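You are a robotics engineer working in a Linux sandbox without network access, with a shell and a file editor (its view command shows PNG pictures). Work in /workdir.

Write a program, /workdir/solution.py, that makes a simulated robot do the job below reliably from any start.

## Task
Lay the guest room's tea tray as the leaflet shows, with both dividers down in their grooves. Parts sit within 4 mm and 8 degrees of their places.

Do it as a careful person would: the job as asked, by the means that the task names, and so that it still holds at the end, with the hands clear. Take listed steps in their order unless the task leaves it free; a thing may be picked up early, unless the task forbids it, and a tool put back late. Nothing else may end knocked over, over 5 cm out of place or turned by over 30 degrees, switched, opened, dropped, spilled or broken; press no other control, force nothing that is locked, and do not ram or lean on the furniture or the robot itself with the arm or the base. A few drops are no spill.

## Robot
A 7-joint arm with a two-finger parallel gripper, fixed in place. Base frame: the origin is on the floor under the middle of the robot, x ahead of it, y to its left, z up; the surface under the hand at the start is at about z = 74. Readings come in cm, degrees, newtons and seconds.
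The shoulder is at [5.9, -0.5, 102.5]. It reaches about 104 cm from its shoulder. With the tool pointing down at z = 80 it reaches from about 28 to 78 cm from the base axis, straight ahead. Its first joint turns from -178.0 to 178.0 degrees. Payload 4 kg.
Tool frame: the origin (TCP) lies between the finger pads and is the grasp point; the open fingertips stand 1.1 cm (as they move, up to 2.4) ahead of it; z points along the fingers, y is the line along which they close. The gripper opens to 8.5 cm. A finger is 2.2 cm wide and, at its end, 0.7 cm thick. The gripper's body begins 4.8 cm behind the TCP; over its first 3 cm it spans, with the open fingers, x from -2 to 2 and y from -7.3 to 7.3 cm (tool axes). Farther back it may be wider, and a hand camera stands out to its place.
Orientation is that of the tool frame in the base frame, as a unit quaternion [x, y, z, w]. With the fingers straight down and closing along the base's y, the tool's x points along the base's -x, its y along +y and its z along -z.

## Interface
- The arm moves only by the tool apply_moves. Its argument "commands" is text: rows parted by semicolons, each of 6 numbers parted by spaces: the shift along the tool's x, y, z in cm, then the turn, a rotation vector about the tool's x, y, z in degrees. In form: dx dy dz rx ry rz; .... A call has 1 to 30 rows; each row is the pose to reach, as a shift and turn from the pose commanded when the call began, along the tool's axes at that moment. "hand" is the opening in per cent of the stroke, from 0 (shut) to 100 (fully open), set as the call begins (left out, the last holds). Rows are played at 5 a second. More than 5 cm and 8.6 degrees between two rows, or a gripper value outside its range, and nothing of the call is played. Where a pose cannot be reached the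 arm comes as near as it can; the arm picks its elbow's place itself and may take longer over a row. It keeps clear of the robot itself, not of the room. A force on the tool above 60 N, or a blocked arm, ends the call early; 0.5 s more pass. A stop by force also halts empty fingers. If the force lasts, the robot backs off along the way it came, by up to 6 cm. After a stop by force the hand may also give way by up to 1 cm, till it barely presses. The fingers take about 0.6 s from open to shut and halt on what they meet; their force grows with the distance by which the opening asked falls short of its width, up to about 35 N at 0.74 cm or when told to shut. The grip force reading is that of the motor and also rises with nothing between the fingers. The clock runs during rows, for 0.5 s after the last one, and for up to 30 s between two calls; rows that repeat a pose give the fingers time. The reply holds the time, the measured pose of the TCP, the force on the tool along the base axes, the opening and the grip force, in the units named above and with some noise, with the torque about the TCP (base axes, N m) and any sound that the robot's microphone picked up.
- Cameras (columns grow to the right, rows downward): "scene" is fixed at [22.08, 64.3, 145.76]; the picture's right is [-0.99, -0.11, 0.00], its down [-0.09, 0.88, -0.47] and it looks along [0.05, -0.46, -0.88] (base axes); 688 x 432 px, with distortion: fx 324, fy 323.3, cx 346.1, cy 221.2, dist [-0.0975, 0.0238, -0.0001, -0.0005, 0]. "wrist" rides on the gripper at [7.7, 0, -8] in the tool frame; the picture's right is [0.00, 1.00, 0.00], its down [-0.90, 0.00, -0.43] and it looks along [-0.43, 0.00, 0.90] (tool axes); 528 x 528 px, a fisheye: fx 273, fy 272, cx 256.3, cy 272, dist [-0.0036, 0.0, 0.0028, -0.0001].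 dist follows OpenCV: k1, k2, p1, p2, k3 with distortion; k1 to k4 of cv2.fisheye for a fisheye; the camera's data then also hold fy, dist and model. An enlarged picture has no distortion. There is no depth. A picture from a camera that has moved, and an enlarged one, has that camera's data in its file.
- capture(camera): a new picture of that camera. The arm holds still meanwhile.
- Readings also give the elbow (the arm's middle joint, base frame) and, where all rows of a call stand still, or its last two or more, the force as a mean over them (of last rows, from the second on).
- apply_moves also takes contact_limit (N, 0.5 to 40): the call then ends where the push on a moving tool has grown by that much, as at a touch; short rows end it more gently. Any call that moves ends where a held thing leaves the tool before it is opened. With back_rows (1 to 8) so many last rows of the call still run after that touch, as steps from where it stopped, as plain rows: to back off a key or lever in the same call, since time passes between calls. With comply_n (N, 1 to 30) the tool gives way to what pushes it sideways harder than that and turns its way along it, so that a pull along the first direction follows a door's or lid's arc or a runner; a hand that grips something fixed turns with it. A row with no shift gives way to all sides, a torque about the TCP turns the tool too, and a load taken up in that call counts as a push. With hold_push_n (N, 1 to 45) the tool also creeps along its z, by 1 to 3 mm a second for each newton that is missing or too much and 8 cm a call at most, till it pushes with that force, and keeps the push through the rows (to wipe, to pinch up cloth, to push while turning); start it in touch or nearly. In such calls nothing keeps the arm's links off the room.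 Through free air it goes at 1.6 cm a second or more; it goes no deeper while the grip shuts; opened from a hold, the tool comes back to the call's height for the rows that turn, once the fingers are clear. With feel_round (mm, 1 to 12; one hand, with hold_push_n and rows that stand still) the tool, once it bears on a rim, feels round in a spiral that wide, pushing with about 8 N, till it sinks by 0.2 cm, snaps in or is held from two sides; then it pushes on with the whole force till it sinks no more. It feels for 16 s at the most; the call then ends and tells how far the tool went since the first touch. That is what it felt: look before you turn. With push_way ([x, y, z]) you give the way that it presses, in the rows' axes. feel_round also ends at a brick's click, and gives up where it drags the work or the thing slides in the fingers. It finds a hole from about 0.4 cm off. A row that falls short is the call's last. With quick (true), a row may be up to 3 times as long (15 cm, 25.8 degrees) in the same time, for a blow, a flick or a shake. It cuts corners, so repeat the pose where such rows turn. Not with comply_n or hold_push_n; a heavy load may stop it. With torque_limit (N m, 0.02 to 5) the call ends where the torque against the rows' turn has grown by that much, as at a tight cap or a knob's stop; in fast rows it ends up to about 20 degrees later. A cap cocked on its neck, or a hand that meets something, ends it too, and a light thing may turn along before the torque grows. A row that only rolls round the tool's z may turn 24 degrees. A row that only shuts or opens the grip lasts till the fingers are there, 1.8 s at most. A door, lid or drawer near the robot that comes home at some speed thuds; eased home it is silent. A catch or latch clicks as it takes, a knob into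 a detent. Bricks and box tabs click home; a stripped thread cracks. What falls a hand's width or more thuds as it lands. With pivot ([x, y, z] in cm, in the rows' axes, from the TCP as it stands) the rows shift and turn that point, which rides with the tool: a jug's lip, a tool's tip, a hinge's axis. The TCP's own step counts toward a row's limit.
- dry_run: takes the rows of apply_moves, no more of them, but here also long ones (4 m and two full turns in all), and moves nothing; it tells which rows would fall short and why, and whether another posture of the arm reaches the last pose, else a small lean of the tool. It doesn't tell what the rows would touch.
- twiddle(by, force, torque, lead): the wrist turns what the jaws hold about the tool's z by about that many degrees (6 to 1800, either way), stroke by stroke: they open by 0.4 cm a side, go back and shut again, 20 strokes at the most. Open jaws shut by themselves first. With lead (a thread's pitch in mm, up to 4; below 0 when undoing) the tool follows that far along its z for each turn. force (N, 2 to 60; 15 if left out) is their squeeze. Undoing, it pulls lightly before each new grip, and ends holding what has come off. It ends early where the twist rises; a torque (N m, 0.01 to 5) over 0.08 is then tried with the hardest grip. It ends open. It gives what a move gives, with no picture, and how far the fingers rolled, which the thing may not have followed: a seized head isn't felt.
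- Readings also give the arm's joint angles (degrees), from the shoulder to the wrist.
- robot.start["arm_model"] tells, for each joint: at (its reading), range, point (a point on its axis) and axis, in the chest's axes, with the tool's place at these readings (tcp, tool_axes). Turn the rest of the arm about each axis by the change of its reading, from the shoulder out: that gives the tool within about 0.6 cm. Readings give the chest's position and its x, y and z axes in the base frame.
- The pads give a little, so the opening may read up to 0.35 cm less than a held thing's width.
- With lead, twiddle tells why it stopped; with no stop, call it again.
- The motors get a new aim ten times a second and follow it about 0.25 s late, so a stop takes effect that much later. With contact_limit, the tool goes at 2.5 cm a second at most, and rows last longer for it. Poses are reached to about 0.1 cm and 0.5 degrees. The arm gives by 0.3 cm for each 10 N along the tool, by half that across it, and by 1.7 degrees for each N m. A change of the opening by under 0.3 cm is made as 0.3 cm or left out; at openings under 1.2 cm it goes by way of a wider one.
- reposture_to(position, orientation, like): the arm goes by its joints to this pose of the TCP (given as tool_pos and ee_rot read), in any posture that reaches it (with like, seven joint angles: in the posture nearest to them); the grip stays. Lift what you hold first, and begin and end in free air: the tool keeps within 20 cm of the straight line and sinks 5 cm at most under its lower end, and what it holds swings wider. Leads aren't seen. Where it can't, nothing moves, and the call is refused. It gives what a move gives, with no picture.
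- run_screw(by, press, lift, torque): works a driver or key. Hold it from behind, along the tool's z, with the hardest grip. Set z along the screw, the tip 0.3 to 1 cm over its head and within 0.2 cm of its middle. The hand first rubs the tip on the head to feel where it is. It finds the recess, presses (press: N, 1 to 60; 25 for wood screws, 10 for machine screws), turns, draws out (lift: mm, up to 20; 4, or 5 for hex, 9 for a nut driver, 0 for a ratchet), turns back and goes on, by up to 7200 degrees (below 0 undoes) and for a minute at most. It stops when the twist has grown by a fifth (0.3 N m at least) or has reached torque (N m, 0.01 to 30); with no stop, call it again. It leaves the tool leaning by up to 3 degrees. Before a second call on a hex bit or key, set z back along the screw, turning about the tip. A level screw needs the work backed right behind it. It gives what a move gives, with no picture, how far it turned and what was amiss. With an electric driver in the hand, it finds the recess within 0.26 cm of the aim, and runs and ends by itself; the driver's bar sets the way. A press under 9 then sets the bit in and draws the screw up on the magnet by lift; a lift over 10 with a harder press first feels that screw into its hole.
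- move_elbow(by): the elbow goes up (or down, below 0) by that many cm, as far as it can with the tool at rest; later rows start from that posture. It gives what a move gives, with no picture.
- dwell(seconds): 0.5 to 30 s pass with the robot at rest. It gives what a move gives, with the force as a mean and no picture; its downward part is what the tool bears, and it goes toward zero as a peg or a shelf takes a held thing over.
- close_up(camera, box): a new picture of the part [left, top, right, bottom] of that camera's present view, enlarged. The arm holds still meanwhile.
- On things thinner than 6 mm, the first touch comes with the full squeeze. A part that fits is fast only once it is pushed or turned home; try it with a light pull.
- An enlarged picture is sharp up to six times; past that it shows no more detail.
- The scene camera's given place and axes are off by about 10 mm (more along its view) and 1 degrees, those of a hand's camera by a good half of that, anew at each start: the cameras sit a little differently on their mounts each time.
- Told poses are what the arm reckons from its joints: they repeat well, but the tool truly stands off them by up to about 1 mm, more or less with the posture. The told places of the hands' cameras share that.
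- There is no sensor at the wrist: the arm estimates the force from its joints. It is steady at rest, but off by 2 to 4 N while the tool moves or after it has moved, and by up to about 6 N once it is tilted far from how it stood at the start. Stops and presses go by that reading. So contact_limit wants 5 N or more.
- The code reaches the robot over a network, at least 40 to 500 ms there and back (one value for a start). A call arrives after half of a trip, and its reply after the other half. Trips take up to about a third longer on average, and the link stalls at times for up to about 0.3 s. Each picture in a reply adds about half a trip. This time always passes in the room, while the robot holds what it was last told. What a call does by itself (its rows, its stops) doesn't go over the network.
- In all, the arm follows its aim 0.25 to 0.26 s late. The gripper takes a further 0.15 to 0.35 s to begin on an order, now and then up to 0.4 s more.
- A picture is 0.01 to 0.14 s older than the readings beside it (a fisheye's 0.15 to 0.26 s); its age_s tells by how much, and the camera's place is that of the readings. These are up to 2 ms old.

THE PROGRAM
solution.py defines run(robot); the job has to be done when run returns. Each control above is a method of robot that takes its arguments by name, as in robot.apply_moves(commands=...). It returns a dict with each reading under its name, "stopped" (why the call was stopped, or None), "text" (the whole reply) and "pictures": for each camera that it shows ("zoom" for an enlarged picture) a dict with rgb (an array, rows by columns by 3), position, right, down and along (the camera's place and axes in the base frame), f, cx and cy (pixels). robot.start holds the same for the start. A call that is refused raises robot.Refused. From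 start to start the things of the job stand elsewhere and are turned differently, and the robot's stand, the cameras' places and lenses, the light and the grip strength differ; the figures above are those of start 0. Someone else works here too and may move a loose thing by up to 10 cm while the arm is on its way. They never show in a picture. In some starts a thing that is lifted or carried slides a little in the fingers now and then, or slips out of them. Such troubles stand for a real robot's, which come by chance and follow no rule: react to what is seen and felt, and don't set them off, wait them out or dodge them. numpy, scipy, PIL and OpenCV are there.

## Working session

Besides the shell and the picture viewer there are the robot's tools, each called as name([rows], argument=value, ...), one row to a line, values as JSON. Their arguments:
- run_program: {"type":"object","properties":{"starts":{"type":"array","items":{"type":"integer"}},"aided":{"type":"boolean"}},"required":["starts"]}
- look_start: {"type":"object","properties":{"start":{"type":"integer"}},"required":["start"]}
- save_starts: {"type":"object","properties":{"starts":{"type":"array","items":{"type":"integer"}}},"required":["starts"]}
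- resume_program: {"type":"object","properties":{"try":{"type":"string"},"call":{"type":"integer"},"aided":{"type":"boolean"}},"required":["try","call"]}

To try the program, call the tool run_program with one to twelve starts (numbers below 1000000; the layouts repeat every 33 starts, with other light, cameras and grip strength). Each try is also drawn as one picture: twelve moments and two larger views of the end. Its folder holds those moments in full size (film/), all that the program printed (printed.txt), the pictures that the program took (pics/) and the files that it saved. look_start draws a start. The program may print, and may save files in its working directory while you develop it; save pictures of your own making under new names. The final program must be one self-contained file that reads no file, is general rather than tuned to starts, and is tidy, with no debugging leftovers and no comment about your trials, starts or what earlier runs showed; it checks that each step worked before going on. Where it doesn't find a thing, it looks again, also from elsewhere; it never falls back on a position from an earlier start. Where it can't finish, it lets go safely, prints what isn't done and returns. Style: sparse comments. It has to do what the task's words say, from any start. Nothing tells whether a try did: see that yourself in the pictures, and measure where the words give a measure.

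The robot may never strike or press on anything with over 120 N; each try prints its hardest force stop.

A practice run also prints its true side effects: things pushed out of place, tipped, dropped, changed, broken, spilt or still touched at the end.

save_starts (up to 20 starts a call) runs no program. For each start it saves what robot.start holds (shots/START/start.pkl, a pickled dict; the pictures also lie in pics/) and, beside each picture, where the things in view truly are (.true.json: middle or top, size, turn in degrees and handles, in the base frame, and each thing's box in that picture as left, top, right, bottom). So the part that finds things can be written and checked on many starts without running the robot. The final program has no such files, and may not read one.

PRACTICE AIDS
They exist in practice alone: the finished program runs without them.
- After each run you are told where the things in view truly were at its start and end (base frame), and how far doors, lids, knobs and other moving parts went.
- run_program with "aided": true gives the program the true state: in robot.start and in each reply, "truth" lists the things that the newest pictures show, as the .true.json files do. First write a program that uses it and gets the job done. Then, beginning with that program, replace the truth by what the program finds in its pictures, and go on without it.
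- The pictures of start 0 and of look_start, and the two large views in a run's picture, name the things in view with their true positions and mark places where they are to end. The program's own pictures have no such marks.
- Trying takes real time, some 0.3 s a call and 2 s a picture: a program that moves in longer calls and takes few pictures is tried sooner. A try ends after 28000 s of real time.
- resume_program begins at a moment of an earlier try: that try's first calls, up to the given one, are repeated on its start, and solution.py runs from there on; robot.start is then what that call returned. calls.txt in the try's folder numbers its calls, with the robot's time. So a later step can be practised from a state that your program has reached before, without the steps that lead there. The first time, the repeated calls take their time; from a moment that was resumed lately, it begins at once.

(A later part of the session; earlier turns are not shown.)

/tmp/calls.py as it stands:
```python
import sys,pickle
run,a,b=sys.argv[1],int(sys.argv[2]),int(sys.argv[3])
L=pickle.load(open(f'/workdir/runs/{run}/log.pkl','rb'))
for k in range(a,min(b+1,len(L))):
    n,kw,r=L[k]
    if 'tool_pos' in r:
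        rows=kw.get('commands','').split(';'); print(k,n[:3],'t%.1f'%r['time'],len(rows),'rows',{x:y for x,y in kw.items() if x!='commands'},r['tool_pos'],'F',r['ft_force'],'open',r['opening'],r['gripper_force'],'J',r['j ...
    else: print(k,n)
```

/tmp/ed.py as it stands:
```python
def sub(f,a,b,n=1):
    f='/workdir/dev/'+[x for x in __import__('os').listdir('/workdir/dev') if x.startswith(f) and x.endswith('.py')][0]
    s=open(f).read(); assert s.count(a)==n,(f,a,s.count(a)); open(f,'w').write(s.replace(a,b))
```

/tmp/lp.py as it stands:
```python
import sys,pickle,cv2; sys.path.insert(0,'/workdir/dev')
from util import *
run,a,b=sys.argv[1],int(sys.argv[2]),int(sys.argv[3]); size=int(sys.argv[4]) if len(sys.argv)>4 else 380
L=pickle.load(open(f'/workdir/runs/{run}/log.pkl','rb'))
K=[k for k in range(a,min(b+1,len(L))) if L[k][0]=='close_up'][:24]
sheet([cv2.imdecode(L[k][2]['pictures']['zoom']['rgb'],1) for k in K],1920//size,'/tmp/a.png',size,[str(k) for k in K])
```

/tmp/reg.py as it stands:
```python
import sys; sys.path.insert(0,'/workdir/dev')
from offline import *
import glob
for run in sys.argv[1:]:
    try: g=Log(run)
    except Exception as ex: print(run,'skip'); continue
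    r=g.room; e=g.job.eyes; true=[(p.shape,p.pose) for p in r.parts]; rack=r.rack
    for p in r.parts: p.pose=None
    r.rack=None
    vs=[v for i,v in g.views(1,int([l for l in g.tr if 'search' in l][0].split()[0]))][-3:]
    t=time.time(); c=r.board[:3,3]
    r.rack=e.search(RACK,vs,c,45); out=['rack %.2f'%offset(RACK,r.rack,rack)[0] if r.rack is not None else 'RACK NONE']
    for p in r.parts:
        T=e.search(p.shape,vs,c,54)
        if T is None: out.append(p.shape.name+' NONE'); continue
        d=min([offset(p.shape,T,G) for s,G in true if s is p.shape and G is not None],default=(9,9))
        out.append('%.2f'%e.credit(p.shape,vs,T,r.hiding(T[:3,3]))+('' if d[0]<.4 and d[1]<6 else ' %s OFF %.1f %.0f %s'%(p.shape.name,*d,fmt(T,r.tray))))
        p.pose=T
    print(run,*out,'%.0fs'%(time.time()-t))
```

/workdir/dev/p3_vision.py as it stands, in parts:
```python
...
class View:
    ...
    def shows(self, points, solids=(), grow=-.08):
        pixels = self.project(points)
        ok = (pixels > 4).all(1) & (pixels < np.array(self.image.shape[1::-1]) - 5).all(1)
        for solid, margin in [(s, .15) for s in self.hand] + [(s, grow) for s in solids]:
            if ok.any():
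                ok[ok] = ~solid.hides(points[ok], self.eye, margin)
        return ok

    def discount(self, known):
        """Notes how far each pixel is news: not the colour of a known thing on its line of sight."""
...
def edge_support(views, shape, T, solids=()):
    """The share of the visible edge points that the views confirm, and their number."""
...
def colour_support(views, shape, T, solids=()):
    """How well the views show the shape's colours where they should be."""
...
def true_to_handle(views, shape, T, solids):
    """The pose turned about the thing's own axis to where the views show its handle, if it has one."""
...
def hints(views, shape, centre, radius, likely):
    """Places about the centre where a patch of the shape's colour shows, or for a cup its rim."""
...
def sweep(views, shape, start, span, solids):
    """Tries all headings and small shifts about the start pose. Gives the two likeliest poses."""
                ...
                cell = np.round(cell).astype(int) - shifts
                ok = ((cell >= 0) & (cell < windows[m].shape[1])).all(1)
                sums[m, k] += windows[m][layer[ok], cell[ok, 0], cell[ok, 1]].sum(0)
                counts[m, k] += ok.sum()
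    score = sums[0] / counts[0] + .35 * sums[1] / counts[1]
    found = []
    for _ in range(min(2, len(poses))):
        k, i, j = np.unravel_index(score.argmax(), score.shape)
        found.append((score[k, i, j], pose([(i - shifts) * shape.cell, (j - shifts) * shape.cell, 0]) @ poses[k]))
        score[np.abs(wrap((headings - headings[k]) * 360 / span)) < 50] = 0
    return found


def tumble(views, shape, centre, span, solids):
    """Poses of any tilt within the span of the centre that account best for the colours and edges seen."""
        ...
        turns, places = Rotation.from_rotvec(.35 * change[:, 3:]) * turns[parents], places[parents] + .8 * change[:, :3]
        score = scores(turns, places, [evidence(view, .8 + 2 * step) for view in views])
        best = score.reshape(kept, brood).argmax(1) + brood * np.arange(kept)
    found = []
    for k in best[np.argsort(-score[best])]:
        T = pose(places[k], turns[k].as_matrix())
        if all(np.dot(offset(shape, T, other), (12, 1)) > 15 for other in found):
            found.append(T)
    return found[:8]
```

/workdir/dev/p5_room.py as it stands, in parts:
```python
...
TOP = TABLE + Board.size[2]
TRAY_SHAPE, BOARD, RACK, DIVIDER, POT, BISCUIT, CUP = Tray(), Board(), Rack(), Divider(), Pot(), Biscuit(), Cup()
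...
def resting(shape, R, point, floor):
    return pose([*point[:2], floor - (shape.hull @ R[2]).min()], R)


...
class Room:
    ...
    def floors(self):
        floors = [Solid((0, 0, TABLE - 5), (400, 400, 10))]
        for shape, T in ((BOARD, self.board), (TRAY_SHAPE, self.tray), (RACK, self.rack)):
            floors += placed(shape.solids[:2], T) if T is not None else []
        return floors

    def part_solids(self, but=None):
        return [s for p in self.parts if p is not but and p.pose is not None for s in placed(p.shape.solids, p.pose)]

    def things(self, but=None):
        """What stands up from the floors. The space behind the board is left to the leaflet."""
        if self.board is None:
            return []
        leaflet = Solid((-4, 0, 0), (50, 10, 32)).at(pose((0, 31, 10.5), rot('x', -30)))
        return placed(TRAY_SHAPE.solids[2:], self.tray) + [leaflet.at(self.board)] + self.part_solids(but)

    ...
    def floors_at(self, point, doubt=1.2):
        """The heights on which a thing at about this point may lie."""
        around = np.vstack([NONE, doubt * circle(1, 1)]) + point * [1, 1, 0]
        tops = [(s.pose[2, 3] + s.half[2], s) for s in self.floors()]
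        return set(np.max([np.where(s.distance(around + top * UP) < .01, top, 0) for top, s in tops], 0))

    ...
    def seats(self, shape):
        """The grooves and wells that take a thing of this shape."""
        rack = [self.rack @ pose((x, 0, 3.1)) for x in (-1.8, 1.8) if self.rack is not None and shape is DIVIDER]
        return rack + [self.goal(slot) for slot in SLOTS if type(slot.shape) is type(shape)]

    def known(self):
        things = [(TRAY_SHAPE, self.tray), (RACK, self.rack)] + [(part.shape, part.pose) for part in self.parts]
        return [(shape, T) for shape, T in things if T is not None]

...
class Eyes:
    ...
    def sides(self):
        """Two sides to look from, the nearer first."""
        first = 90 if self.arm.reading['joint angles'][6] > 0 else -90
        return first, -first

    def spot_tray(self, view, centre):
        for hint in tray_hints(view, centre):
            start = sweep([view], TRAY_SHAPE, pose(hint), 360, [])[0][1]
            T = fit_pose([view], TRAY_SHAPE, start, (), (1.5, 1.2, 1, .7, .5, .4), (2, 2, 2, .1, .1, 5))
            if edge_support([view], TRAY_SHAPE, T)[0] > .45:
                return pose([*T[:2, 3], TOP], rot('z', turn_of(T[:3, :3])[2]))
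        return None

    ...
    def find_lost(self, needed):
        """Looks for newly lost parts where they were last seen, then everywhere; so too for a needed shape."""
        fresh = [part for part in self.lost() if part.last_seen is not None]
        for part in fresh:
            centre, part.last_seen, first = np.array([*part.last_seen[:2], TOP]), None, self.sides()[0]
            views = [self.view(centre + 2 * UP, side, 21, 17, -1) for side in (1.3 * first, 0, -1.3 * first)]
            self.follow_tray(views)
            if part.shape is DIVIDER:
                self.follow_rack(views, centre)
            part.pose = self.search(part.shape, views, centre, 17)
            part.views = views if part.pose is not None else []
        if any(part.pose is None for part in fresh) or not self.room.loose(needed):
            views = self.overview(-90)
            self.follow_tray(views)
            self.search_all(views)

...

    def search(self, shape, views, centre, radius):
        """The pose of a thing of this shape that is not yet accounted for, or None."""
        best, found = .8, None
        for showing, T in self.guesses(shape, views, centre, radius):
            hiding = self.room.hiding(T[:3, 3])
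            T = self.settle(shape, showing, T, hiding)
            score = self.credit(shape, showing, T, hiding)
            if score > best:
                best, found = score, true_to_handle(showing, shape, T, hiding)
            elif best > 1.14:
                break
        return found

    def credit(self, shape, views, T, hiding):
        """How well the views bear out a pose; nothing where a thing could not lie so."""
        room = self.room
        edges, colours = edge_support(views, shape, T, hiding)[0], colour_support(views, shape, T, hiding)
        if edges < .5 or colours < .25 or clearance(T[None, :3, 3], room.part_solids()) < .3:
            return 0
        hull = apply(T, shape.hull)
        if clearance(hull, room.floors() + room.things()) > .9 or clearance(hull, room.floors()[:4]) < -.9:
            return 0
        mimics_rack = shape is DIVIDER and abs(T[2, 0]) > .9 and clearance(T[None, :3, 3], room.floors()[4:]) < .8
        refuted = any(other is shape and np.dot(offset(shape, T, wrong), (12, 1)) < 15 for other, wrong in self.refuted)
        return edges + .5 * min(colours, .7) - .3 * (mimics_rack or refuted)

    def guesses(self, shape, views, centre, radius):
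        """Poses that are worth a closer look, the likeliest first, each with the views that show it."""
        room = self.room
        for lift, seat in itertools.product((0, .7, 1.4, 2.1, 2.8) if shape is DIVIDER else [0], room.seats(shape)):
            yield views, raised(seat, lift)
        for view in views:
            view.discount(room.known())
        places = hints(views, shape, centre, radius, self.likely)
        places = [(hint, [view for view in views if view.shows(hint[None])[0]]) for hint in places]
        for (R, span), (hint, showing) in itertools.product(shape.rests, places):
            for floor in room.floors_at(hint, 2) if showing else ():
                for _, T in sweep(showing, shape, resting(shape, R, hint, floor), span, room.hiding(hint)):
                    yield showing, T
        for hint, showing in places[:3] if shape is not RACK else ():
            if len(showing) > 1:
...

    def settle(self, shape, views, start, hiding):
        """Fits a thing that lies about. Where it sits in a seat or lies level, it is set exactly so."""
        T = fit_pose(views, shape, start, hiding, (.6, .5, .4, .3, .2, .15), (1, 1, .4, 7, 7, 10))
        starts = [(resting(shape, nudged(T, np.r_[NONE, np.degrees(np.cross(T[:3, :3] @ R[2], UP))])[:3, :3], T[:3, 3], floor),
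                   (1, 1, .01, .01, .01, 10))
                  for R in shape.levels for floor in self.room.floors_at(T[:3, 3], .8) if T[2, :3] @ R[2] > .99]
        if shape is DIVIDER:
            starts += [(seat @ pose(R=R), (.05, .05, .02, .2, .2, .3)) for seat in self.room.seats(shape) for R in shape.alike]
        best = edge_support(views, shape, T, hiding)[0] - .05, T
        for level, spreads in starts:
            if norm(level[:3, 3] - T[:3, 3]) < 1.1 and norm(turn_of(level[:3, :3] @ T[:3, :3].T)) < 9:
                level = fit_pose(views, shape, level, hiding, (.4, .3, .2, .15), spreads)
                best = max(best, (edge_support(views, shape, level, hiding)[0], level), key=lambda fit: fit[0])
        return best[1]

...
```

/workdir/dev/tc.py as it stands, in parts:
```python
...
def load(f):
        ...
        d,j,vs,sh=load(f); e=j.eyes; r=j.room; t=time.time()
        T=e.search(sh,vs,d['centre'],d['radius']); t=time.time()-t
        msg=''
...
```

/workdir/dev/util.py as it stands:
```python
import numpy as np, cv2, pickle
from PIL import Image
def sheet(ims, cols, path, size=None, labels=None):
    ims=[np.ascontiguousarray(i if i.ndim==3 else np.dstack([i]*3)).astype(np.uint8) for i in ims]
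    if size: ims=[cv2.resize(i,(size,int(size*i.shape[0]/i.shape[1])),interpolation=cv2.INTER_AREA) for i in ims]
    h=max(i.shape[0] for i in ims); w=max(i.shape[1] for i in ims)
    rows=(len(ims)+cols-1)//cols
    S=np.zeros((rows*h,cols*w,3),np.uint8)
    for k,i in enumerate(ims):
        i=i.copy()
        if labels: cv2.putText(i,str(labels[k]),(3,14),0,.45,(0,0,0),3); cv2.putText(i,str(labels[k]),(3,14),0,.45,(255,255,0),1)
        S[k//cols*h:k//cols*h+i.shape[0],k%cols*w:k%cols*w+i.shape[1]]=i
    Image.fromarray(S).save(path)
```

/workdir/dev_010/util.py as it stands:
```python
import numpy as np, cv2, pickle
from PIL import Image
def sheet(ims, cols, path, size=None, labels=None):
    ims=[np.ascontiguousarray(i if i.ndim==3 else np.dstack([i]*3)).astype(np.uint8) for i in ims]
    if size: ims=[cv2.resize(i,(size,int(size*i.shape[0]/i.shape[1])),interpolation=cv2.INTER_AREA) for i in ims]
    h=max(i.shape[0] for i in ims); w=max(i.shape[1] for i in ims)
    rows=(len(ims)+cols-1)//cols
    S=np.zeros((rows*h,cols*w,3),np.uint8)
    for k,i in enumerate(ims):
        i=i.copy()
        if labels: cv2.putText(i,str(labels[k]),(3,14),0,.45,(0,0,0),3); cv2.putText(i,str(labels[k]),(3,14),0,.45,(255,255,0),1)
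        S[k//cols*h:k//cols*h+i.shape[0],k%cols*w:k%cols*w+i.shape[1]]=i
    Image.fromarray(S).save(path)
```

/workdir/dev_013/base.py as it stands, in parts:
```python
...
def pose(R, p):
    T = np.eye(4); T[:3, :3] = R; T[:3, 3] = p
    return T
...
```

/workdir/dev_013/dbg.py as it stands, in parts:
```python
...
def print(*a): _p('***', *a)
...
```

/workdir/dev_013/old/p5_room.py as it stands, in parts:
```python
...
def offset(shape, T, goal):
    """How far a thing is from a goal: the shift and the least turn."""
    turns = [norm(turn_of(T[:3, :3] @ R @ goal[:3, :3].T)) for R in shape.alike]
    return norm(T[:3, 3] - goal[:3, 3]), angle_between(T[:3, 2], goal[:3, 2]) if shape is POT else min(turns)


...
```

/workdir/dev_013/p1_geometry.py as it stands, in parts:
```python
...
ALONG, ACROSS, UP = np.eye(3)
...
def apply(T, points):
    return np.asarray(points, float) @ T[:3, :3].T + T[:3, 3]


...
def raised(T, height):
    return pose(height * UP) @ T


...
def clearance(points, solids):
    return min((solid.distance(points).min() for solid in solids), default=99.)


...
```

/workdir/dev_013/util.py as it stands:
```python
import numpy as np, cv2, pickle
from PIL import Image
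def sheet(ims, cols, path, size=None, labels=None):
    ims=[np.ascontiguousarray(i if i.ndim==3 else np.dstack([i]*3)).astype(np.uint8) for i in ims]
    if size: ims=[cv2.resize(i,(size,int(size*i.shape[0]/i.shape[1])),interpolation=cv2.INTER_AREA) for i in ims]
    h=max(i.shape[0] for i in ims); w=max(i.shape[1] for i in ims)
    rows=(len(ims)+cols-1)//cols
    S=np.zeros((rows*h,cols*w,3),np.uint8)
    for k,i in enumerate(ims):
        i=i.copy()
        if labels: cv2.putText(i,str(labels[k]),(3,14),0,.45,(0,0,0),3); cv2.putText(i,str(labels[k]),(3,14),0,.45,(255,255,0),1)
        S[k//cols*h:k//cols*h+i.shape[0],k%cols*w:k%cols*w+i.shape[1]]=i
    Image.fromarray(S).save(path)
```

```bash
cd /workdir; cat > /tmp/e2.py <<'EOF'
import sys,re; sys.path.insert(0,'/tmp')
from ed import sub
f='/workdir/dev/p5_room.py'; s=open(f).read()
a=s.index('    def search(self'); b=s.index('    def settle(self')
s=s[:a]+'''    def search(self, shape, views, centre, radius):
        """The pose of a thing of this shape that is not yet accounted for, or None."""
        best, found = .55, None
        for showing, guesses in self.guesses(shape, views, centre, radius):
            for T in guesses:
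                hiding = self.room.hiding(T[:3, 3])
                T = self.settle(shape, showing, T, hiding)
                score = self.credit(shape, showing, T, hiding)
                if score > best:
                    best, found = score, true_to_handle(showing, shape, T, hiding)
            if best > 1.19:
                break
        return found

    def credit(self, shape, views, T, hiding):
        """How well the views bear out a pose; nothing where a thing could not lie so."""
        room = self.room
        edges, colours = edge_support(views, shape, T, hiding)[0], colour_support(views, shape, T, hiding)
        score = edges + .5 * min(colours, .7)
        if score < .9 or colours < .25 or clearance(T[None, :3, 3], room.part_solids()) < .3:
            return 0
        hull = apply(T, shape.hull)
        if clearance(hull, room.floors() + room.things()) > .9 or clearance(hull, room.floors()[:4]) < -.9:
            return 0
        mimics_rack = shape is DIVIDER and abs(T[2, 0]) > .9 and clearance(T[None, :3, 3], room.floors()[4:]) < .8
        refuted = sum(other is shape and np.dot(offset(shape, T, wrong), (12, 1)) < 15 for other, wrong in self.refuted)
        return score - .25 * (mimics_rack + refuted)

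    def guesses(self, shape, views, centre, radius):
        """Batches of poses worth a closer look, with the views that show them: seated, level, then tumbled."""
        room = self.room
        lifts = (0, .7, 1.4, 2.1, 2.8) if shape is DIVIDER else [0]
        yield views, [raised(seat, lift) for seat in room.seats(shape) for lift in lifts]
        for view in views:
            view.discount(room.known())
        places = hints(views, shape, np.array([*centre[:2], TOP]), radius, self.likely)
        R, span = shape.rests[0]
        for hint in places:
            showing = [view for view in views if view.shows(hint[None])[0]]
            for floor in room.floors_at(hint, 2) if showing else ():
                yield showing, sweep(showing, shape, resting(shape, R, hint, floor), span, room.hiding(hint))
        for hint in places[:2] + [centre] + places[2:4] if shape is not RACK else ():
            showing = [view for view in views if view.shows(hint[None])[0]]
            if len(showing) > 1:
                half = max(hint[2] - TOP, 9) / 2
                middle = np.array([*hint[:2], TOP + half])
                solids = room.floors()[:2] + room.hiding(middle)
                yield showing, tumble(showing, shape, middle, np.array([3.5, 3.5, half]), solids)

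'''+s[b:]
open(f,'w').write(s)
sub('p5','''            centre, part.last_seen, first = np.array([*part.last_seen[:2], TOP]), None, self.sides()[0]
            views = [self.view(centre + 2 * UP, side, 21, 17, -1) for side in (1.3 * first, 0, -1.3 * first)]
''','''            centre, part.last_seen, first = part.last_seen, None, self.sides()[0]
            ground = np.array([*centre[:2], TOP + 2])
            views = [self.view(ground, side, max(21, centre[2] - TOP + 9), 17, -1) for side in (1.3 * first, 0, -1.3 * first)]
''')
sub('p5',"start = sweep([view], TRAY_SHAPE, pose(hint), 360, [])[0][1]","start = sweep([view], TRAY_SHAPE, pose(hint), 360, [])[0]")
sub('p3',"found.append((score[k, i, j], pose([(i - shifts) * shape.cell, (j - shifts) * shape.cell, 0]) @ poses[k]))","found.append(pose([(i - shifts) * shape.cell, (j - shifts) * shape.cell, 0]) @ poses[k])")
sub('p3',"    return found[:8]","    return found[:5]")
EOF
python3 /tmp/e2.py; sed -i "s/T=e.search(sh,vs,d\['centre'\],d\['radius'\])/T=e.search(sh,vs,d['left'][:3,3],d['radius'])/" dev/tc.py
(OMP_NUM_THREADS=1 python3 /tmp/reg.py $(cd runs; ls -d 012_* 013_* 010_start[245678] 009_start[356] | tr '\n' ' ') > /tmp/reg.log 2>&1 &); OMP_NUM_THREADS=1 python3 dev/tc.py /tmp/a.png; sleep 200; cat /tmp/reg.log
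```

```text
009_start7_026 divider [-21.70 8.66 2.16 | 104.2 86.1 -165.6] e 0.72 c 1.00 was off 0.1 1 1s
010_start2_141 milk pot [18.32 -6.76 1.25 | 0.0 0.0 45.1] e 0.93 c 0.88 was off 0.0 0 1s
010_start6_239 cup [30.77 7.98 3.82 | -4.9 23.1 -149.6] e 0.89 c 0.99 was off 0.1 1 8s
010_start7_065 tea carton [29.51 -3.57 4.39 | 0.0 0.0 92.0] e 0.91 c 0.81 was off 0.0 0 1s
013_start0_029 divider [-14.81 7.26 1.70 | 28.9 90.0 -150.3] e 0.95 c 0.51 was off 0.0 0 2s
013_start0_126 sugar carton [16.20 2.89 3.03 | -162.1 -73.8 -0.0] e 0.93 c 0.98 was off 0.0 0 8s
013_start0_212 milk pot [12.40 5.73 1.99 | -1.6 0.9 0.0] e 0.94 c 0.84 was off 0.0 1 0s
013_start11_067 tea carton [3.47 18.42 2.38 | 105.8 -0.9 -0.7] e 0.92 c 0.86 was off 0.0 0 6s
013_start11_170 coffee carton [-23.04 -6.46 4.39 | -0.0 0.0 -170.8] e 0.94 c 0.93 was off 0.0 0 1s
013_start11_246 milk pot [17.70 -0.46 1.57 | 42.8 -75.8 131.8] e 0.91 c 0.90 was off 0.1 0 4s
013_start14_029 divider [-2.56 5.62 5.81 | -34.8 -2.0 -179.4] e 0.95 c 0.75 was off 0.0 0 7s
013_start14_086 tea carton [14.57 2.01 3.80 | 90.0 0.0 52.8] e 0.88 c 0.79 was off 0.0 0 8s
013_start14_257 cup [-18.15 -3.01 3.69 | 36.3 26.5 -132.1] e 0.91 c 0.92 was off 0.9 102 8s
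013_start1_048 divider [1.39 5.83 5.69 | 39.8 -2.2 -1.9] e 0.95 c 0.70 was off 0.0 0 7s
013_start1_105 coffee carton [-0.27 5.87 6.40 | 0.0 0.0 -2.0] e 0.91 c 0.77 was off 21.5 90 0s
013_start1_206 milk pot [-16.38 8.32 1.71 | -74.7 49.0 101.8] e 0.92 c 0.77 was off 0.0 0 5s
013_start3_067 tea carton [21.99 0.13 1.71 | -109.1 -90.0 -70.5] e 0.90 c 0.88 was off 0.0 0 6s
013_start3_142 coffee carton [-6.40 4.68 15.21 | 0.0 0.2 7.5] e 0.88 c 0.71 14s
013_start3_400 cup [-13.38 -7.48 4.71 | -0.0 -0.0 -137.5] e 0.90 c 0.92 was off 0.0 0 5s
013_start7_048 divider [-10.87 7.08 1.70 | -9.1 90.0 171.2] e 0.94 c 0.56 was off 0.0 0 2s
013_start7_086 tea carton [-6.71 -6.25 3.20 | 157.2 90.0 168.8] e 0.90 c 0.84 was off 0.0 0 7s
013_start7_239 biscuit carton [-14.22 -4.24 2.40 | 0.0 -0.0 83.0] e 0.91 c 0.86 was off 0.0 0 1s
009_start3 rack 0.04 1.26 1.21 1.27 1.25 1.23 1.20 1.21 1.24 1.28 1.27 1.26 10s
009_start5 skip
009_start6 rack 0.02 1.23 1.22 1.26 1.23 1.20 1.22 1.18 1.22 1.19 1.25 1.26 9s
010_start2 rack 0.04 1.27 1.25 1.26 1.26 1.28 1.20 1.21 milk pot OFF 0.2 7 [-38.95 2.98 0.35 | 0.0 0.0 45.0] 1.27 1.28 1.28 1.27 10s
010_start4 rack 0.02 1.21 1.20 1.25 1.22 1.24 1.20 1.09 1.20 1.27 1.22 1.23 14s
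010_start5 rack 0.05 1.24 1.23 1.22 coffee carton NONE 1.02 1.21 1.15 1.27 1.21 1.22 1.22 24s
010_start6 rack 0.05 1.24 1.23 1.26 1.23 1.20 1.23 1.22 1.21 1.19 1.25 1.25 10s
010_start7 rack 0.03 1.27 1.27 1.23 1.21 1.24 1.15 1.22 1.27 1.17 1.25 1.27 20s
010_start8 rack 0.04 1.23 1.23 1.29 1.24 1.26 1.23 1.23 1.28 1.24 1.27 1.26 10s
012_start0 rack 0.03 1.26 1.25 1.25 1.26 1.28 1.20 1.22 1.27 1.27 1.26 1.27 9s
012_start1 rack 0.02 1.27 1.26 1.22 1.26 1.28 1.22 1.21 1.26 1.26 1.21 1.26 10s
012_start10 rack 0.01 1.25 1.24 1.27 1.29 1.28 1.20 1.27 1.26 1.18 1.27 1.26 13s
012_start11 rack 0.02 1.26 1.22 1.27 1.22 1.26 1.23 1.23 1.21 1.28 1.23 1.22 11s
012_start14 rack 0.03 1.26 1.22 1.25 1.27 1.30 1.23 1.18 1.25 1.22 1.24 1.25 21s
012_start15 rack 0.00 1.25 1.23 1.30 1.26 1.28 1.23 1.26 1.26 1.28 1.25 1.26 11s
012_start3 rack 0.02 1.27 1.19 1.27 1.25 1.19 1.21 1.20 1.20 1.26 1.27 1.26 16s
013_start0 rack 0.02 1.27 1.22 1.24 1.26 1.28 1.22 1.23 1.27 1.23 1.24 1.28 10s
013_start1 rack 0.03 1.27 1.25 1.21 1.25 1.28 1.22 1.21 1.26 1.27 1.22 1.27 10s
013_start11 rack 0.05 1.27 1.23 1.26 1.24 1.27 1.22 milk pot OFF 1.0 0 [-38.42 -2.52 1.25 | 0.0 0.0 44.9] 1.23 1.20 1.27 1.24 1.23 10s
013_start14 rack 0.02 1.27 1.24 1.25 1.27 1.30 1.23 1.18 1.25 1.21 1.25 1.26 20s
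013_start3 rack 0.04 1.27 1.22 1.27 1.25 1.24 1.22 1.19 1.21 1.24 1.27 1.23 10s
013_start7 rack 0.02 1.27 1.24 1.23 1.21 1.25 1.15 1.25 1.26 1.17 1.25 1.25 19s
```

```bash
cd /workdir; grep -h "search\|refit milk\|refit coffee" runs/010_start5/trace.txt | cut -c1-150 | head -20; grep -h "milk" runs/013_start11/trace.txt | cut -c1-150 | head -8;  python3 /tmp/lp.py 010_start5 11 30 480
```

```text
 17    26  search rack [-22.52 7.46 0.01 | -0.0 -0.0 -180.0] 0.85 0.92 0.5s
 17    26  search divider [-24.31 7.50 3.11 | 0.0 0.0 -180.0] 0.90 0.78 0.1s
 17    26  search divider [-20.72 7.50 3.11 | 0.0 0.0 -180.0] 0.88 0.77 0.1s
 17    26  search tea carton [31.51 -1.55 4.41 | -0.0 -0.0 175.8] 0.87 0.98 0.5s
 17    26  search coffee carton [-44.63 11.35 0.82 | 39.1 90.0 -161.9] 0.91 0.97 1.5s
 17    26  search sugar carton [23.32 -5.60 4.41 | 0.0 0.0 90.0] 0.79 0.79 0.7s
 17    26  search milk pot [-37.18 2.93 1.26 | 0.0 0.0 44.8] 0.88 0.88 0.6s
 17    26  search milk pot [21.02 -13.50 1.26 | 0.0 0.0 44.9] 0.84 0.58 4.3s
 17    26  search biscuit carton [-31.86 -15.58 0.91 | -0.0 0.0 -24.5] 0.86 0.78 0.6s
 17    26  search biscuit carton [33.43 -9.22 0.91 | -0.0 0.0 20.7] 0.92 0.85 0.6s
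 17    26  search cup [24.84 6.42 3.21 | -0.0 0.0 34.2] 0.87 1.00 1.0s
 17    26  search cup [-12.18 -19.85 3.21 | -0.0 0.0 33.1] 0.87 1.00 0.8s
 80   162  refit coffee carton [-44.58 11.30 0.81 | 71.4 90.0 -130.0] 0.83/135
 95   190  refit coffee carton [-27.18 -5.60 1.71 | -5.8 90.0 -141.1] 0.79/118
134   266  refit milk pot [-37.22 2.95 1.26 | 0.0 0.0 44.9] 0.84/82
153   302  refit milk pot [21.00 -13.52 1.26 | -0.0 0.0 44.9] 0.89/79
 17    28  search milk pot [-38.80 -2.64 0.34 | -0.0 -0.0 44.9] 0.87 0.88 0.7s
 17    28  search milk pot [21.93 -12.47 1.24 | -0.0 -0.0 44.9] 0.84 0.87 0.8s
 25    54 *** drops {np.str_('tea'): np.float64(0.7122331569245597), np.str_('coffee'): np.float64(0.33237169237511177), np.str_('milk'): np.float64(0
217   471  plan milk pot cost 0/0 w 3.8 gap 0.90 lean 0 0 twist 69 71 to [-12.40 5.80 2.05 | 0.0 0.0 20.0] 0.6s
220   479  refit milk pot [-38.53 -2.60 1.24 | -0.0 -0.0 45.0] 0.91/79
234   504  INSPECT left milk pot OK [0.05 0.02 -0.00 | 0.0 -0.0 20.0] 0.80/130 tray [-0.03 0.07 0.00 | -0.0 0.0 -0.1] 0.78/232
236   508  plan milk pot cost 0/0 w 3.8 gap 0.90 lean 0 0 twist 97 95 to [12.40 5.80 2.05 | 0.0 0.0 60.0] 0.5s
239   517  refit milk pot [21.99 -12.53 1.24 | -0.0 -0.0 44.9] 0.90/78
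```

View /tmp/a.png

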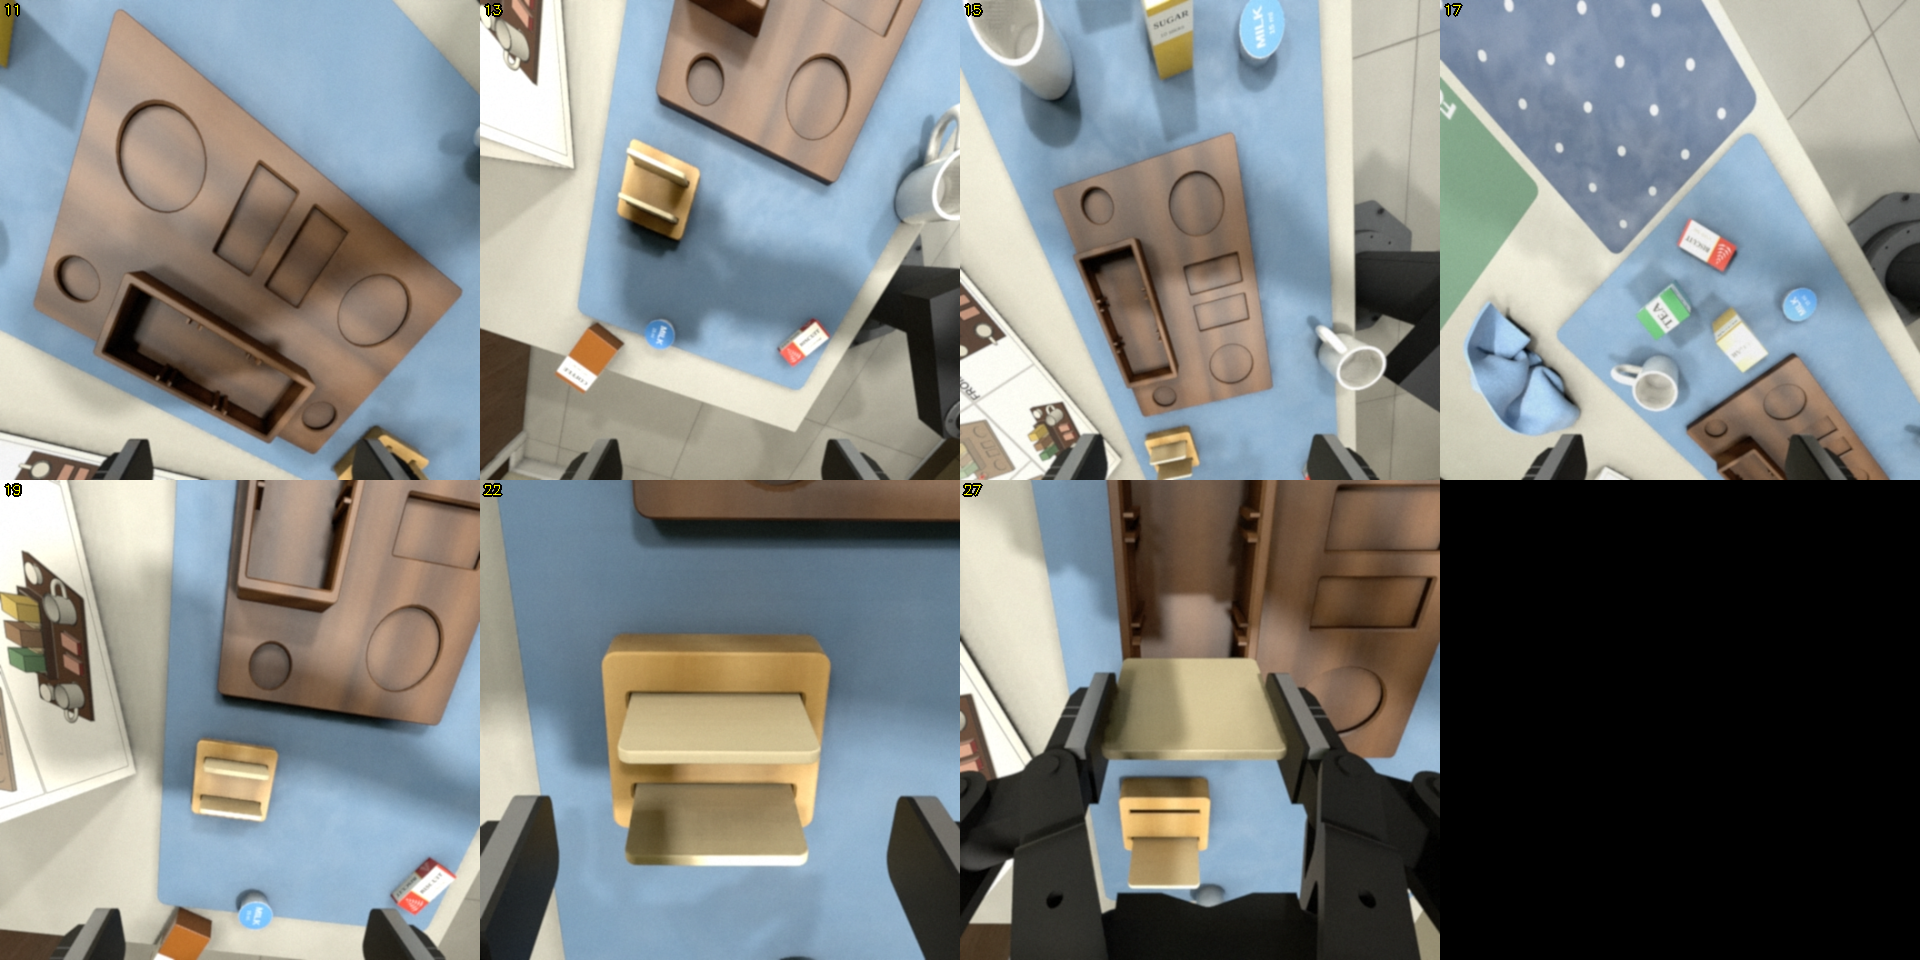

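```bash
cd /workdir; sed -n 84,135p runs/013_start3/trace.txt | cut -c1-190; echo; sed -n '/dropped tea/,/INSPECT tea/p' runs/013_start11/trace.txt | cut -c1-190
```

```text
221   570  search coffee carton [-7.70 4.57 6.40 | -0.0 -0.0 -176.7] 0.56 0.70 8.5s
223   581  plan sugar carton cost 2/0 w 4.6 gap 0.90 lean 0 0 twist 42 93 to [5.20 5.80 6.40 | 0.0 0.0 180.0] 0.1s
226   588  refit sugar carton [25.30 -4.34 4.40 | -0.0 -0.0 105.9] 0.94/176
229   593  picked open 4.55 force 5.4 inhand [-0.04 0.00 -0.03 | 0.4 -0.1 -0.5]
231   597  inhand [-0.03 0.05 -0.09 | 0.5 -0.9 -0.5] 0.91 F 5.6 0.1s
232   598  lined [-0.02 -0.02 0.10 | -0.1 0.3 -0.2] tray [0.02 -0.01 0.00 | -0.0 -0.0 -0.1] 0.83/230
234   605  lowered -0.03 [0.03 -0.04 -0.03 | -0.1 0.1 -0.2] [3.6, -2.1, 0.6]
240   614  INSPECT sugar carton OK [0.02 0.05 -0.00 | 0.0 0.0 -180.0] 0.90/288 tray [0.03 -0.01 0.01 | 0.0 -0.0 -0.1] 0.90/500
242   620  plan milk pot cost 9/0 w 3.8 gap 0.90 lean 8 8 twist 67 62 to [-12.40 5.80 2.05 | 0.0 0.0 20.0] 1.7s
245   625  refit milk pot [-37.78 5.04 1.26 | 0.0 -0.0 45.0] 0.91/81
248   631  picked open 3.81 force 18.7 inhand [0.02 -0.01 -0.08 | -0.0 -0.1 -0.1]
249   636 *** left milk pot: the arm stopped short with its load
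251   641    STOP stopped in row 9: the force on the tool changed by as much a [1.8, -0.7, 1.0] 18.2 3.81
255   649  plan milk pot cost 9/0 w 3.8 gap 0.90 lean 8 8 twist 67 62 to [-12.40 5.80 2.05 | 0.0 0.0 20.0] 1.7s
258   655  refit milk pot [-37.81 4.75 1.25 | 0.0 -0.0 45.3] 0.89/82
261   660  picked open 3.81 force 18.3 inhand [0.08 -0.05 -0.12 | 0.2 -0.1 0.4]
262   665 *** left milk pot: the arm stopped short with its load
264   671    STOP stopped in row 8: the force on the tool changed by as much a [2.1, -1.7, 0.1] 18.6 3.81
268   678  plan milk pot cost 9/0 w 3.8 gap 0.90 lean 8 8 twist 67 62 to [-12.40 5.80 2.05 | 0.0 0.0 20.0] 1.8s
271   684  refit milk pot [-37.74 4.35 1.26 | 0.0 -0.0 45.7] 0.92/81
274   689  picked open 3.81 force 18.2 inhand [-0.02 0.01 -0.05 | -0.0 -0.3 -0.0]
275   695 *** left milk pot: the arm stopped short with its load
277   700    STOP stopped in row 8: the force on the tool changed by as much a [0.6, -2.8, 0.1] 18.3 3.81
281   708  plan milk pot cost 9/0 w 3.8 gap 0.90 lean 8 8 twist 67 62 to [-12.40 5.80 2.05 | 0.0 0.0 20.0] 1.9s
284   713  refit milk pot [-37.70 4.01 1.26 | 0.0 -0.0 46.1] 0.93/82
287   719  picked open 3.81 force 18.6 inhand [-0.04 0.03 0.03 | 0.1 -0.2 -0.4]
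288   724 *** left milk pot: the arm stopped short with its load
290   730    STOP stopped in row 9: the force on the tool changed by as much a [1.6, -2.5, 0.9] 18.3 3.81
294   737  plan milk pot cost 9/0 w 3.8 gap 0.90 lean 8 8 twist 67 62 to [-12.40 5.80 2.05 | 0.0 0.0 20.0] 2.1s
297   743  refit milk pot [-37.72 3.76 1.26 | 0.0 -0.0 46.2] 0.91/81
300   748  picked open 3.81 force 18.4 inhand [-0.06 0.03 0.01 | -0.2 -0.1 0.2]
301   754 *** left milk pot: the arm stopped short with its load
303   759    STOP stopped in row 9: the force on the tool changed by as much a [2.0, -0.5, 0.8] 18.0 3.81
307   766  plan milk pot cost 9/0 w 3.8 gap 0.90 lean 8 8 twist 67 62 to [-12.40 5.80 2.05 | 0.0 0.0 20.0] 2.1s
310   772  refit milk pot [-37.66 3.57 1.26 | 0.0 -0.0 46.2] 0.92/81
313   777  picked open 3.81 force 17.9 inhand [0.04 -0.03 -0.06 | -0.1 -0.0 -0.2]
314   783 *** left milk pot: the arm stopped short with its load
316   788    STOP stopped in row 8: the force on the tool changed by as much a [1.0, -0.8, 1.0] 18.6 3.81
320   796  plan milk pot cost 9/0 w 3.8 gap 0.90 lean 8 8 twist 67 62 to [-12.40 5.80 2.05 | 0.0 0.0 20.0] 2.0s
323   802  refit milk pot [-37.70 3.34 1.25 | 0.0 -0.0 46.2] 0.92/82
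326   807  picked open 3.81 force 18.7 inhand [0.02 -0.01 0.00 | -0.0 -0.0 0.1]
327   813 *** left milk pot: the arm stopped short with its load
329   818    STOP stopped in row 9: the force on the tool changed by as much a [1.6, -3.3, 0.8] 18.8 3.81
333   828  plan milk pot cost 0/0 w 3.8 gap 0.90 lean 0 0 twist -89 -90 to [12.40 5.80 2.05 | 0.0 0.0 60.0] 0.4s
336   836  refit milk pot [21.01 -13.46 1.12 | -0.4 -1.6 44.8] 0.87/78
339   841  picked open 3.81 force 18.2 inhand [0.02 -0.05 -0.03 | -0.2 0.1 -0.1]
341   845  inhand [0.03 -0.07 0.03 | -0.6 1.5 -0.1] 0.83 F 18.2 0.1s
342   846  lined [-0.00 -0.04 0.04 | 0.2 -0.1 0.1] tray [0.15 0.07 -0.00 | -0.0 0.0 -0.1] 0.64/109
344   850  lowered -0.07 [0.00 -0.01 0.33 | -0.2 0.2 0.1] [1.8, -1.6, -0.7]
350   860  INSPECT right milk pot OK [0.14 -0.02 -0.00 | 0.0 0.0 60.0] 0.92/126 tray [0.00 0.02 0.00 | -0.0 -0.0 -0.1] 0.80/224
352   864  plan biscuit carton cost 2/0 w 3.0 gap 0.90 lean 0 0 twist -53 -6 to [-2.40 -5.00 1.90 | 0.0 0.0 90.0] 0.1s
355   871  refit biscuit carton [-19.22 -5.45 0.91 | 0.0 -0.0 62.1] 0.87/101

 65   134 *** dropped tea [3.15 4.20 14.12 | -0.1 0.0 161.7]
 67   136 *** tea carton: the tea carton slipped out
 74   151  search tea carton [3.47 18.42 2.37 | 105.7 -0.9 -0.7] 0.92 0.86 7.4s
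 76   161  plan none 0.1s
 76   161  plan tea carton cost 167/16 w 3.4 gap 0.90 lean 46 60 twist 7 -47 to [-24.98 -5.50 4.39 | 0.0 -0.0 -45.1] 0.5s
 79   168  refit tea carton [3.47 18.40 2.39 | 105.8 -0.8 -0.7] 0.86/102
 81   170    STOP stopped in row 6: the force on the tool changed by as much a [1.8, -0.7, 1.5] 0.1 5.19
 82   172 *** tea carton: the tea carton was not caught
 89   189  search tea carton [3.45 18.41 2.39 | 104.4 -0.6 -0.7] 0.88 0.82 6.7s
 91   198  plan none 0.1s
 91   198  plan tea carton cost 236/16 w 3.4 gap 0.90 lean 45 60 twist 7 -47 to [-24.98 -5.50 4.39 | 0.0 -0.0 -45.1] 0.6s
 94   205  refit tea carton [3.46 18.39 2.39 | 105.5 -0.7 -0.7] 0.86/102
 96   206    STOP stopped in row 7: the force on the tool changed by as much a [2.9, 0.6, 3.7] 0.1 5.19
 97   209 *** tea carton: the tea carton was not caught
104   226  search tea carton [3.48 18.38 2.39 | 104.8 -0.9 -0.7] 0.87 0.81 6.4s
106   235  plan none 0.1s
106   235  plan tea carton cost 307/16 w 3.4 gap 0.90 lean 46 60 twist 7 -47 to [-24.98 -5.50 4.39 | 0.0 -0.0 -45.1] 0.6s
109   242  refit tea carton [3.47 18.36 2.39 | 105.4 -0.8 -0.6] 0.84/102
111   243    STOP stopped in row 7: the force on the tool changed by as much a [0.8, -1.7, 1.9] 0.1 5.19
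112   246 *** tea carton: the tea carton was not caught
119   263  search tea carton [3.47 18.36 2.34 | 105.2 -0.8 -0.8] 0.87 0.82 6.7s
121   272  plan none 0.1s
121   272  plan tea carton cost 144/26 w 3.4 gap 0.90 lean 15 0 twist 5 82 to [33.03 0.46 2.29 | 90.0 -0.0 44.9] 6.2s
124   284  refit tea carton [3.47 18.37 2.38 | 105.4 -0.8 -0.8] 0.87/102
127   289  picked open 3.36 force 6.4 inhand [0.00 0.03 -0.01 | 0.1 -0.1 -0.2]
130   298  inhand [0.08 -0.04 -0.00 | -1.7 0.0 2.3] 0.82 F 6.6 0.4s
132   300  inhand [0.08 -0.02 -0.01 | -1.6 0.3 3.2] 0.82 F 6.6 0.1s
133   302  lined [-0.04 0.01 0.01 | -0.3 0.2 0.0] tray [0.01 -0.01 0.00 | 0.0 0.0 -0.0] 0.90/369
135   306  lowered 0.04 [0.01 0.05 -0.02 | 0.2 -0.2 0.2] [1.6, -2.8, 1.9]
139   311  plan tea carton cost 105/11 w 3.4 gap 0.90 lean 52 37 twist -76 -4 to [-5.20 5.80 6.40 | 0.0 0.0 180.0] 0.3s
143   322  refit tea carton [32.85 0.39 2.26 | 90.5 -0.2 45.0] 0.91/74
146   327  picked open 3.36 force 6.2 inhand [0.00 -0.01 -0.02 | -0.1 -0.2 -0.1]
149   336  inhand [0.03 0.15 0.01 | 0.9 0.0 -0.4] 0.78 F 6.3 0.4s
150   337  lined [0.04 -0.01 0.01 | 0.2 -0.1 -0.2] tray [-0.06 -0.04 0.00 | 0.0 0.0 0.0] 0.84/128
152   344  lowered -0.11 [0.03 0.08 0.19 | -0.1 -0.2 0.2] [1.5, -1.5, 0.8]
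158   355  INSPECT tea carton OK [-0.08 0.13 -0.05 | 0.1 0.0 -178.7] 0.91/303 tray [0.02 -0.01 0.01 | -0.0 0.0 0.0] 0.89/492
```

```bash
cd /workdir; python3 /tmp/calls.py 013_start3 246 252 | cut -c1-460; python3 /tmp/calls.py 013_start11 77 82 | cut -c1-330;  python3 - <<'EOF'
import pickle
L=pickle.load(open('/workdir/runs/013_start3/log.pkl','rb'))
print(L[249][1]['commands'].replace(';','\n')[:1500]); print(L[249][2]['text'][:900])
EOF
python3 /tmp/lp.py 013_start11 68 80 480
```

```text
246 app t626.2 2 rows {} [17.25, 68.78, 82.34] F [1.0, -1.6, -1.6] open 5.51 0.2 J [86.9, 71.0, 16.8, 25.1, -8.5, 87.2, 69.7]  
247 app t629.0 11 rows {'contact_limit': 7} [17.81, 68.5, 77.79] F [3.5, -0.6, 0.8] open 5.51 0.0 J [87.1, 73.2, 18.3, 28.7, -10.5, 82.0, 70.7]  
248 app t630.7 1 rows {'hand': 41.2} [17.8, 68.58, 77.91] F [3.3, -0.7, 2.9] open 3.81 18.7 J [86.9, 73.2, 18.1, 28.4, -10.6, 82.2, 70.8]  
249 app t636.1 24 rows {} [36.36, 51.22, 82.69] F [0.8, -3.4, 13.5] open 3.81 17.8 J [73.2, 53.8, 23.1, 65.7, -12.7, 66.5, 71.8]  
250 app t641.4 23 rows {} [17.61, 68.37, 79.16] F [1.8, -0.7, 0.5] open 3.81 18.0 J [86.7, 71.9, 16.5, 29.1, -9.1, 82.7, 70.7]  
251 app t643.7 30 rows {'contact_limit': 6} [17.62, 68.34, 77.77] F [1.8, -0.7, 1.0] open 3.81 18.2 J [86.8, 72.6, 16.3, 30.0, -8.9, 81.1, 70.6] stopped in row 9: the force on the tool changed by as much as was asked; the commanded pos 
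252 app t645.0 1 rows {'hand': 55.3} [17.63, 68.34, 77.77] F [1.7, -0.6, 1.0] open 4.66 0.0 J [86.7, 72.6, 16.3, 29.9, -9.0, 81.1, 70.6]  
77 app t163.6 1 rows {'hand': 61.2} [58.42, 42.66, 98.03] F [-0.7, -2.4, 2.4] open 5.19 0.1 J [40.4, 49.2, 4.3, 43.1, -3.6, 79.8, 92.5]  
78 app t168.2 20 rows {} [54.78, 40.27, 81.86] F [0.2, -1.7, 1.8] open 5.19 0.1 J [16.0, 49.6, -31.4, 112.7, -27.6, -27.1, 47.3]  
79 close_up
80 app t169.7 2 rows {} [55.36, 40.8, 81.24] F [0.9, -0.2, 1.5] open 5.19 0.0 J [15.9, 51.2, -31.7, 111.5, -26.6, -27.7, 47.0]  
81 app t171.7 11 rows {'contact_limit': 7} [56.43, 41.77, 79.91] F [1.8, -0.7, 1.5] open 5.19 0.1 J [17.2, 53.5, -30.5, 108.6, -26.4, -27.1, 47.2] stopped in row 6: the force on the tool changed by as much as was asked; the commanded pos 
82 app t172.5 1 rows {'hand': 61.2} [56.36, 41.75, 79.83] F [1.6, -0.6, 2.4] open 5.19 0.1 J [17.4, 53.3, -30.2, 108.5, -26.8, -26.5, 47.3]  
-0.175 -0.001 -1.355 0.000 0.000 0.000
 -0.351 -0.002 -2.710 0.000 0.000 0.000
 -0.351 -0.002 -2.710 0.000 0.000 0.000
 -2.392 -0.496 -2.445 0.260 0.055 2.069
 -4.434 -0.989 -2.181 0.522 0.100 4.137
 -6.500 -1.483 -2.105 0.786 0.136 6.206
 -7.620 -1.730 -2.736 0.918 0.149 7.240
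 -8.740 -1.978 -3.367 1.051 0.162 8.275
 -10.824 -2.471 -3.432 1.318 0.179 10.343
 -12.866 -2.965 -3.168 1.586 0.186 12.412
 -14.907 -3.458 -2.903 1.855 0.183 14.480
 -15.991 -3.705 -3.254 1.990 0.177 15.514
 -17.074 -3.952 -3.605 2.125 0.171 16.548
 -18.194 -4.200 -4.237 2.261 0.159 17.582
 -19.314 -4.447 -4.868 2.396 0.148 18.616
 -20.433 -4.695 -5.499 2.532 0.132 19.650
 -21.553 -4.942 -6.131 2.668 0.116 20.684
 -22.673 -5.189 -6.762 2.804 0.095 21.718
 -23.792 -5.437 -7.393 2.940 0.074 22.751
 -25.834 -5.930 -7.128 3.212 0.023 24.819
 -25.560 -5.928 -5.013 3.212 0.023 24.819
 -25.287 -5.926 -2.897 3.212 0.023 24.819
 -25.013 -5.924 -0.781 3.212 0.023 24.819
 -25.013 -5.924 -0.781 3.212 0.023 24.819
time: 636.1
tool_pos: [36.36, 51.22, 82.69]
ee_rot: [0.461, 0.885, -0.03, 0.057]
ft_force: [0.8, -3.4, 13.5]
torque: [0.33, 0.33, -0.02]
opening: 3.81
gripper_force: 17.8
joint angles: [73.2, 53.8, 23.1, 65.7, -12.7, 66.5, 71.8]
elbow: [16.4, 32.49, 127.2]
joints allow a turn about the tool's z of: [270.0, -140.0]
chest position: [-0.03, -0.03, 102.48]
chest axes: [[1.0, 0.0, 0.0002], [0.0, 1.0, 0.0003], [-0.0002, -0.0003, 1.0]]
```

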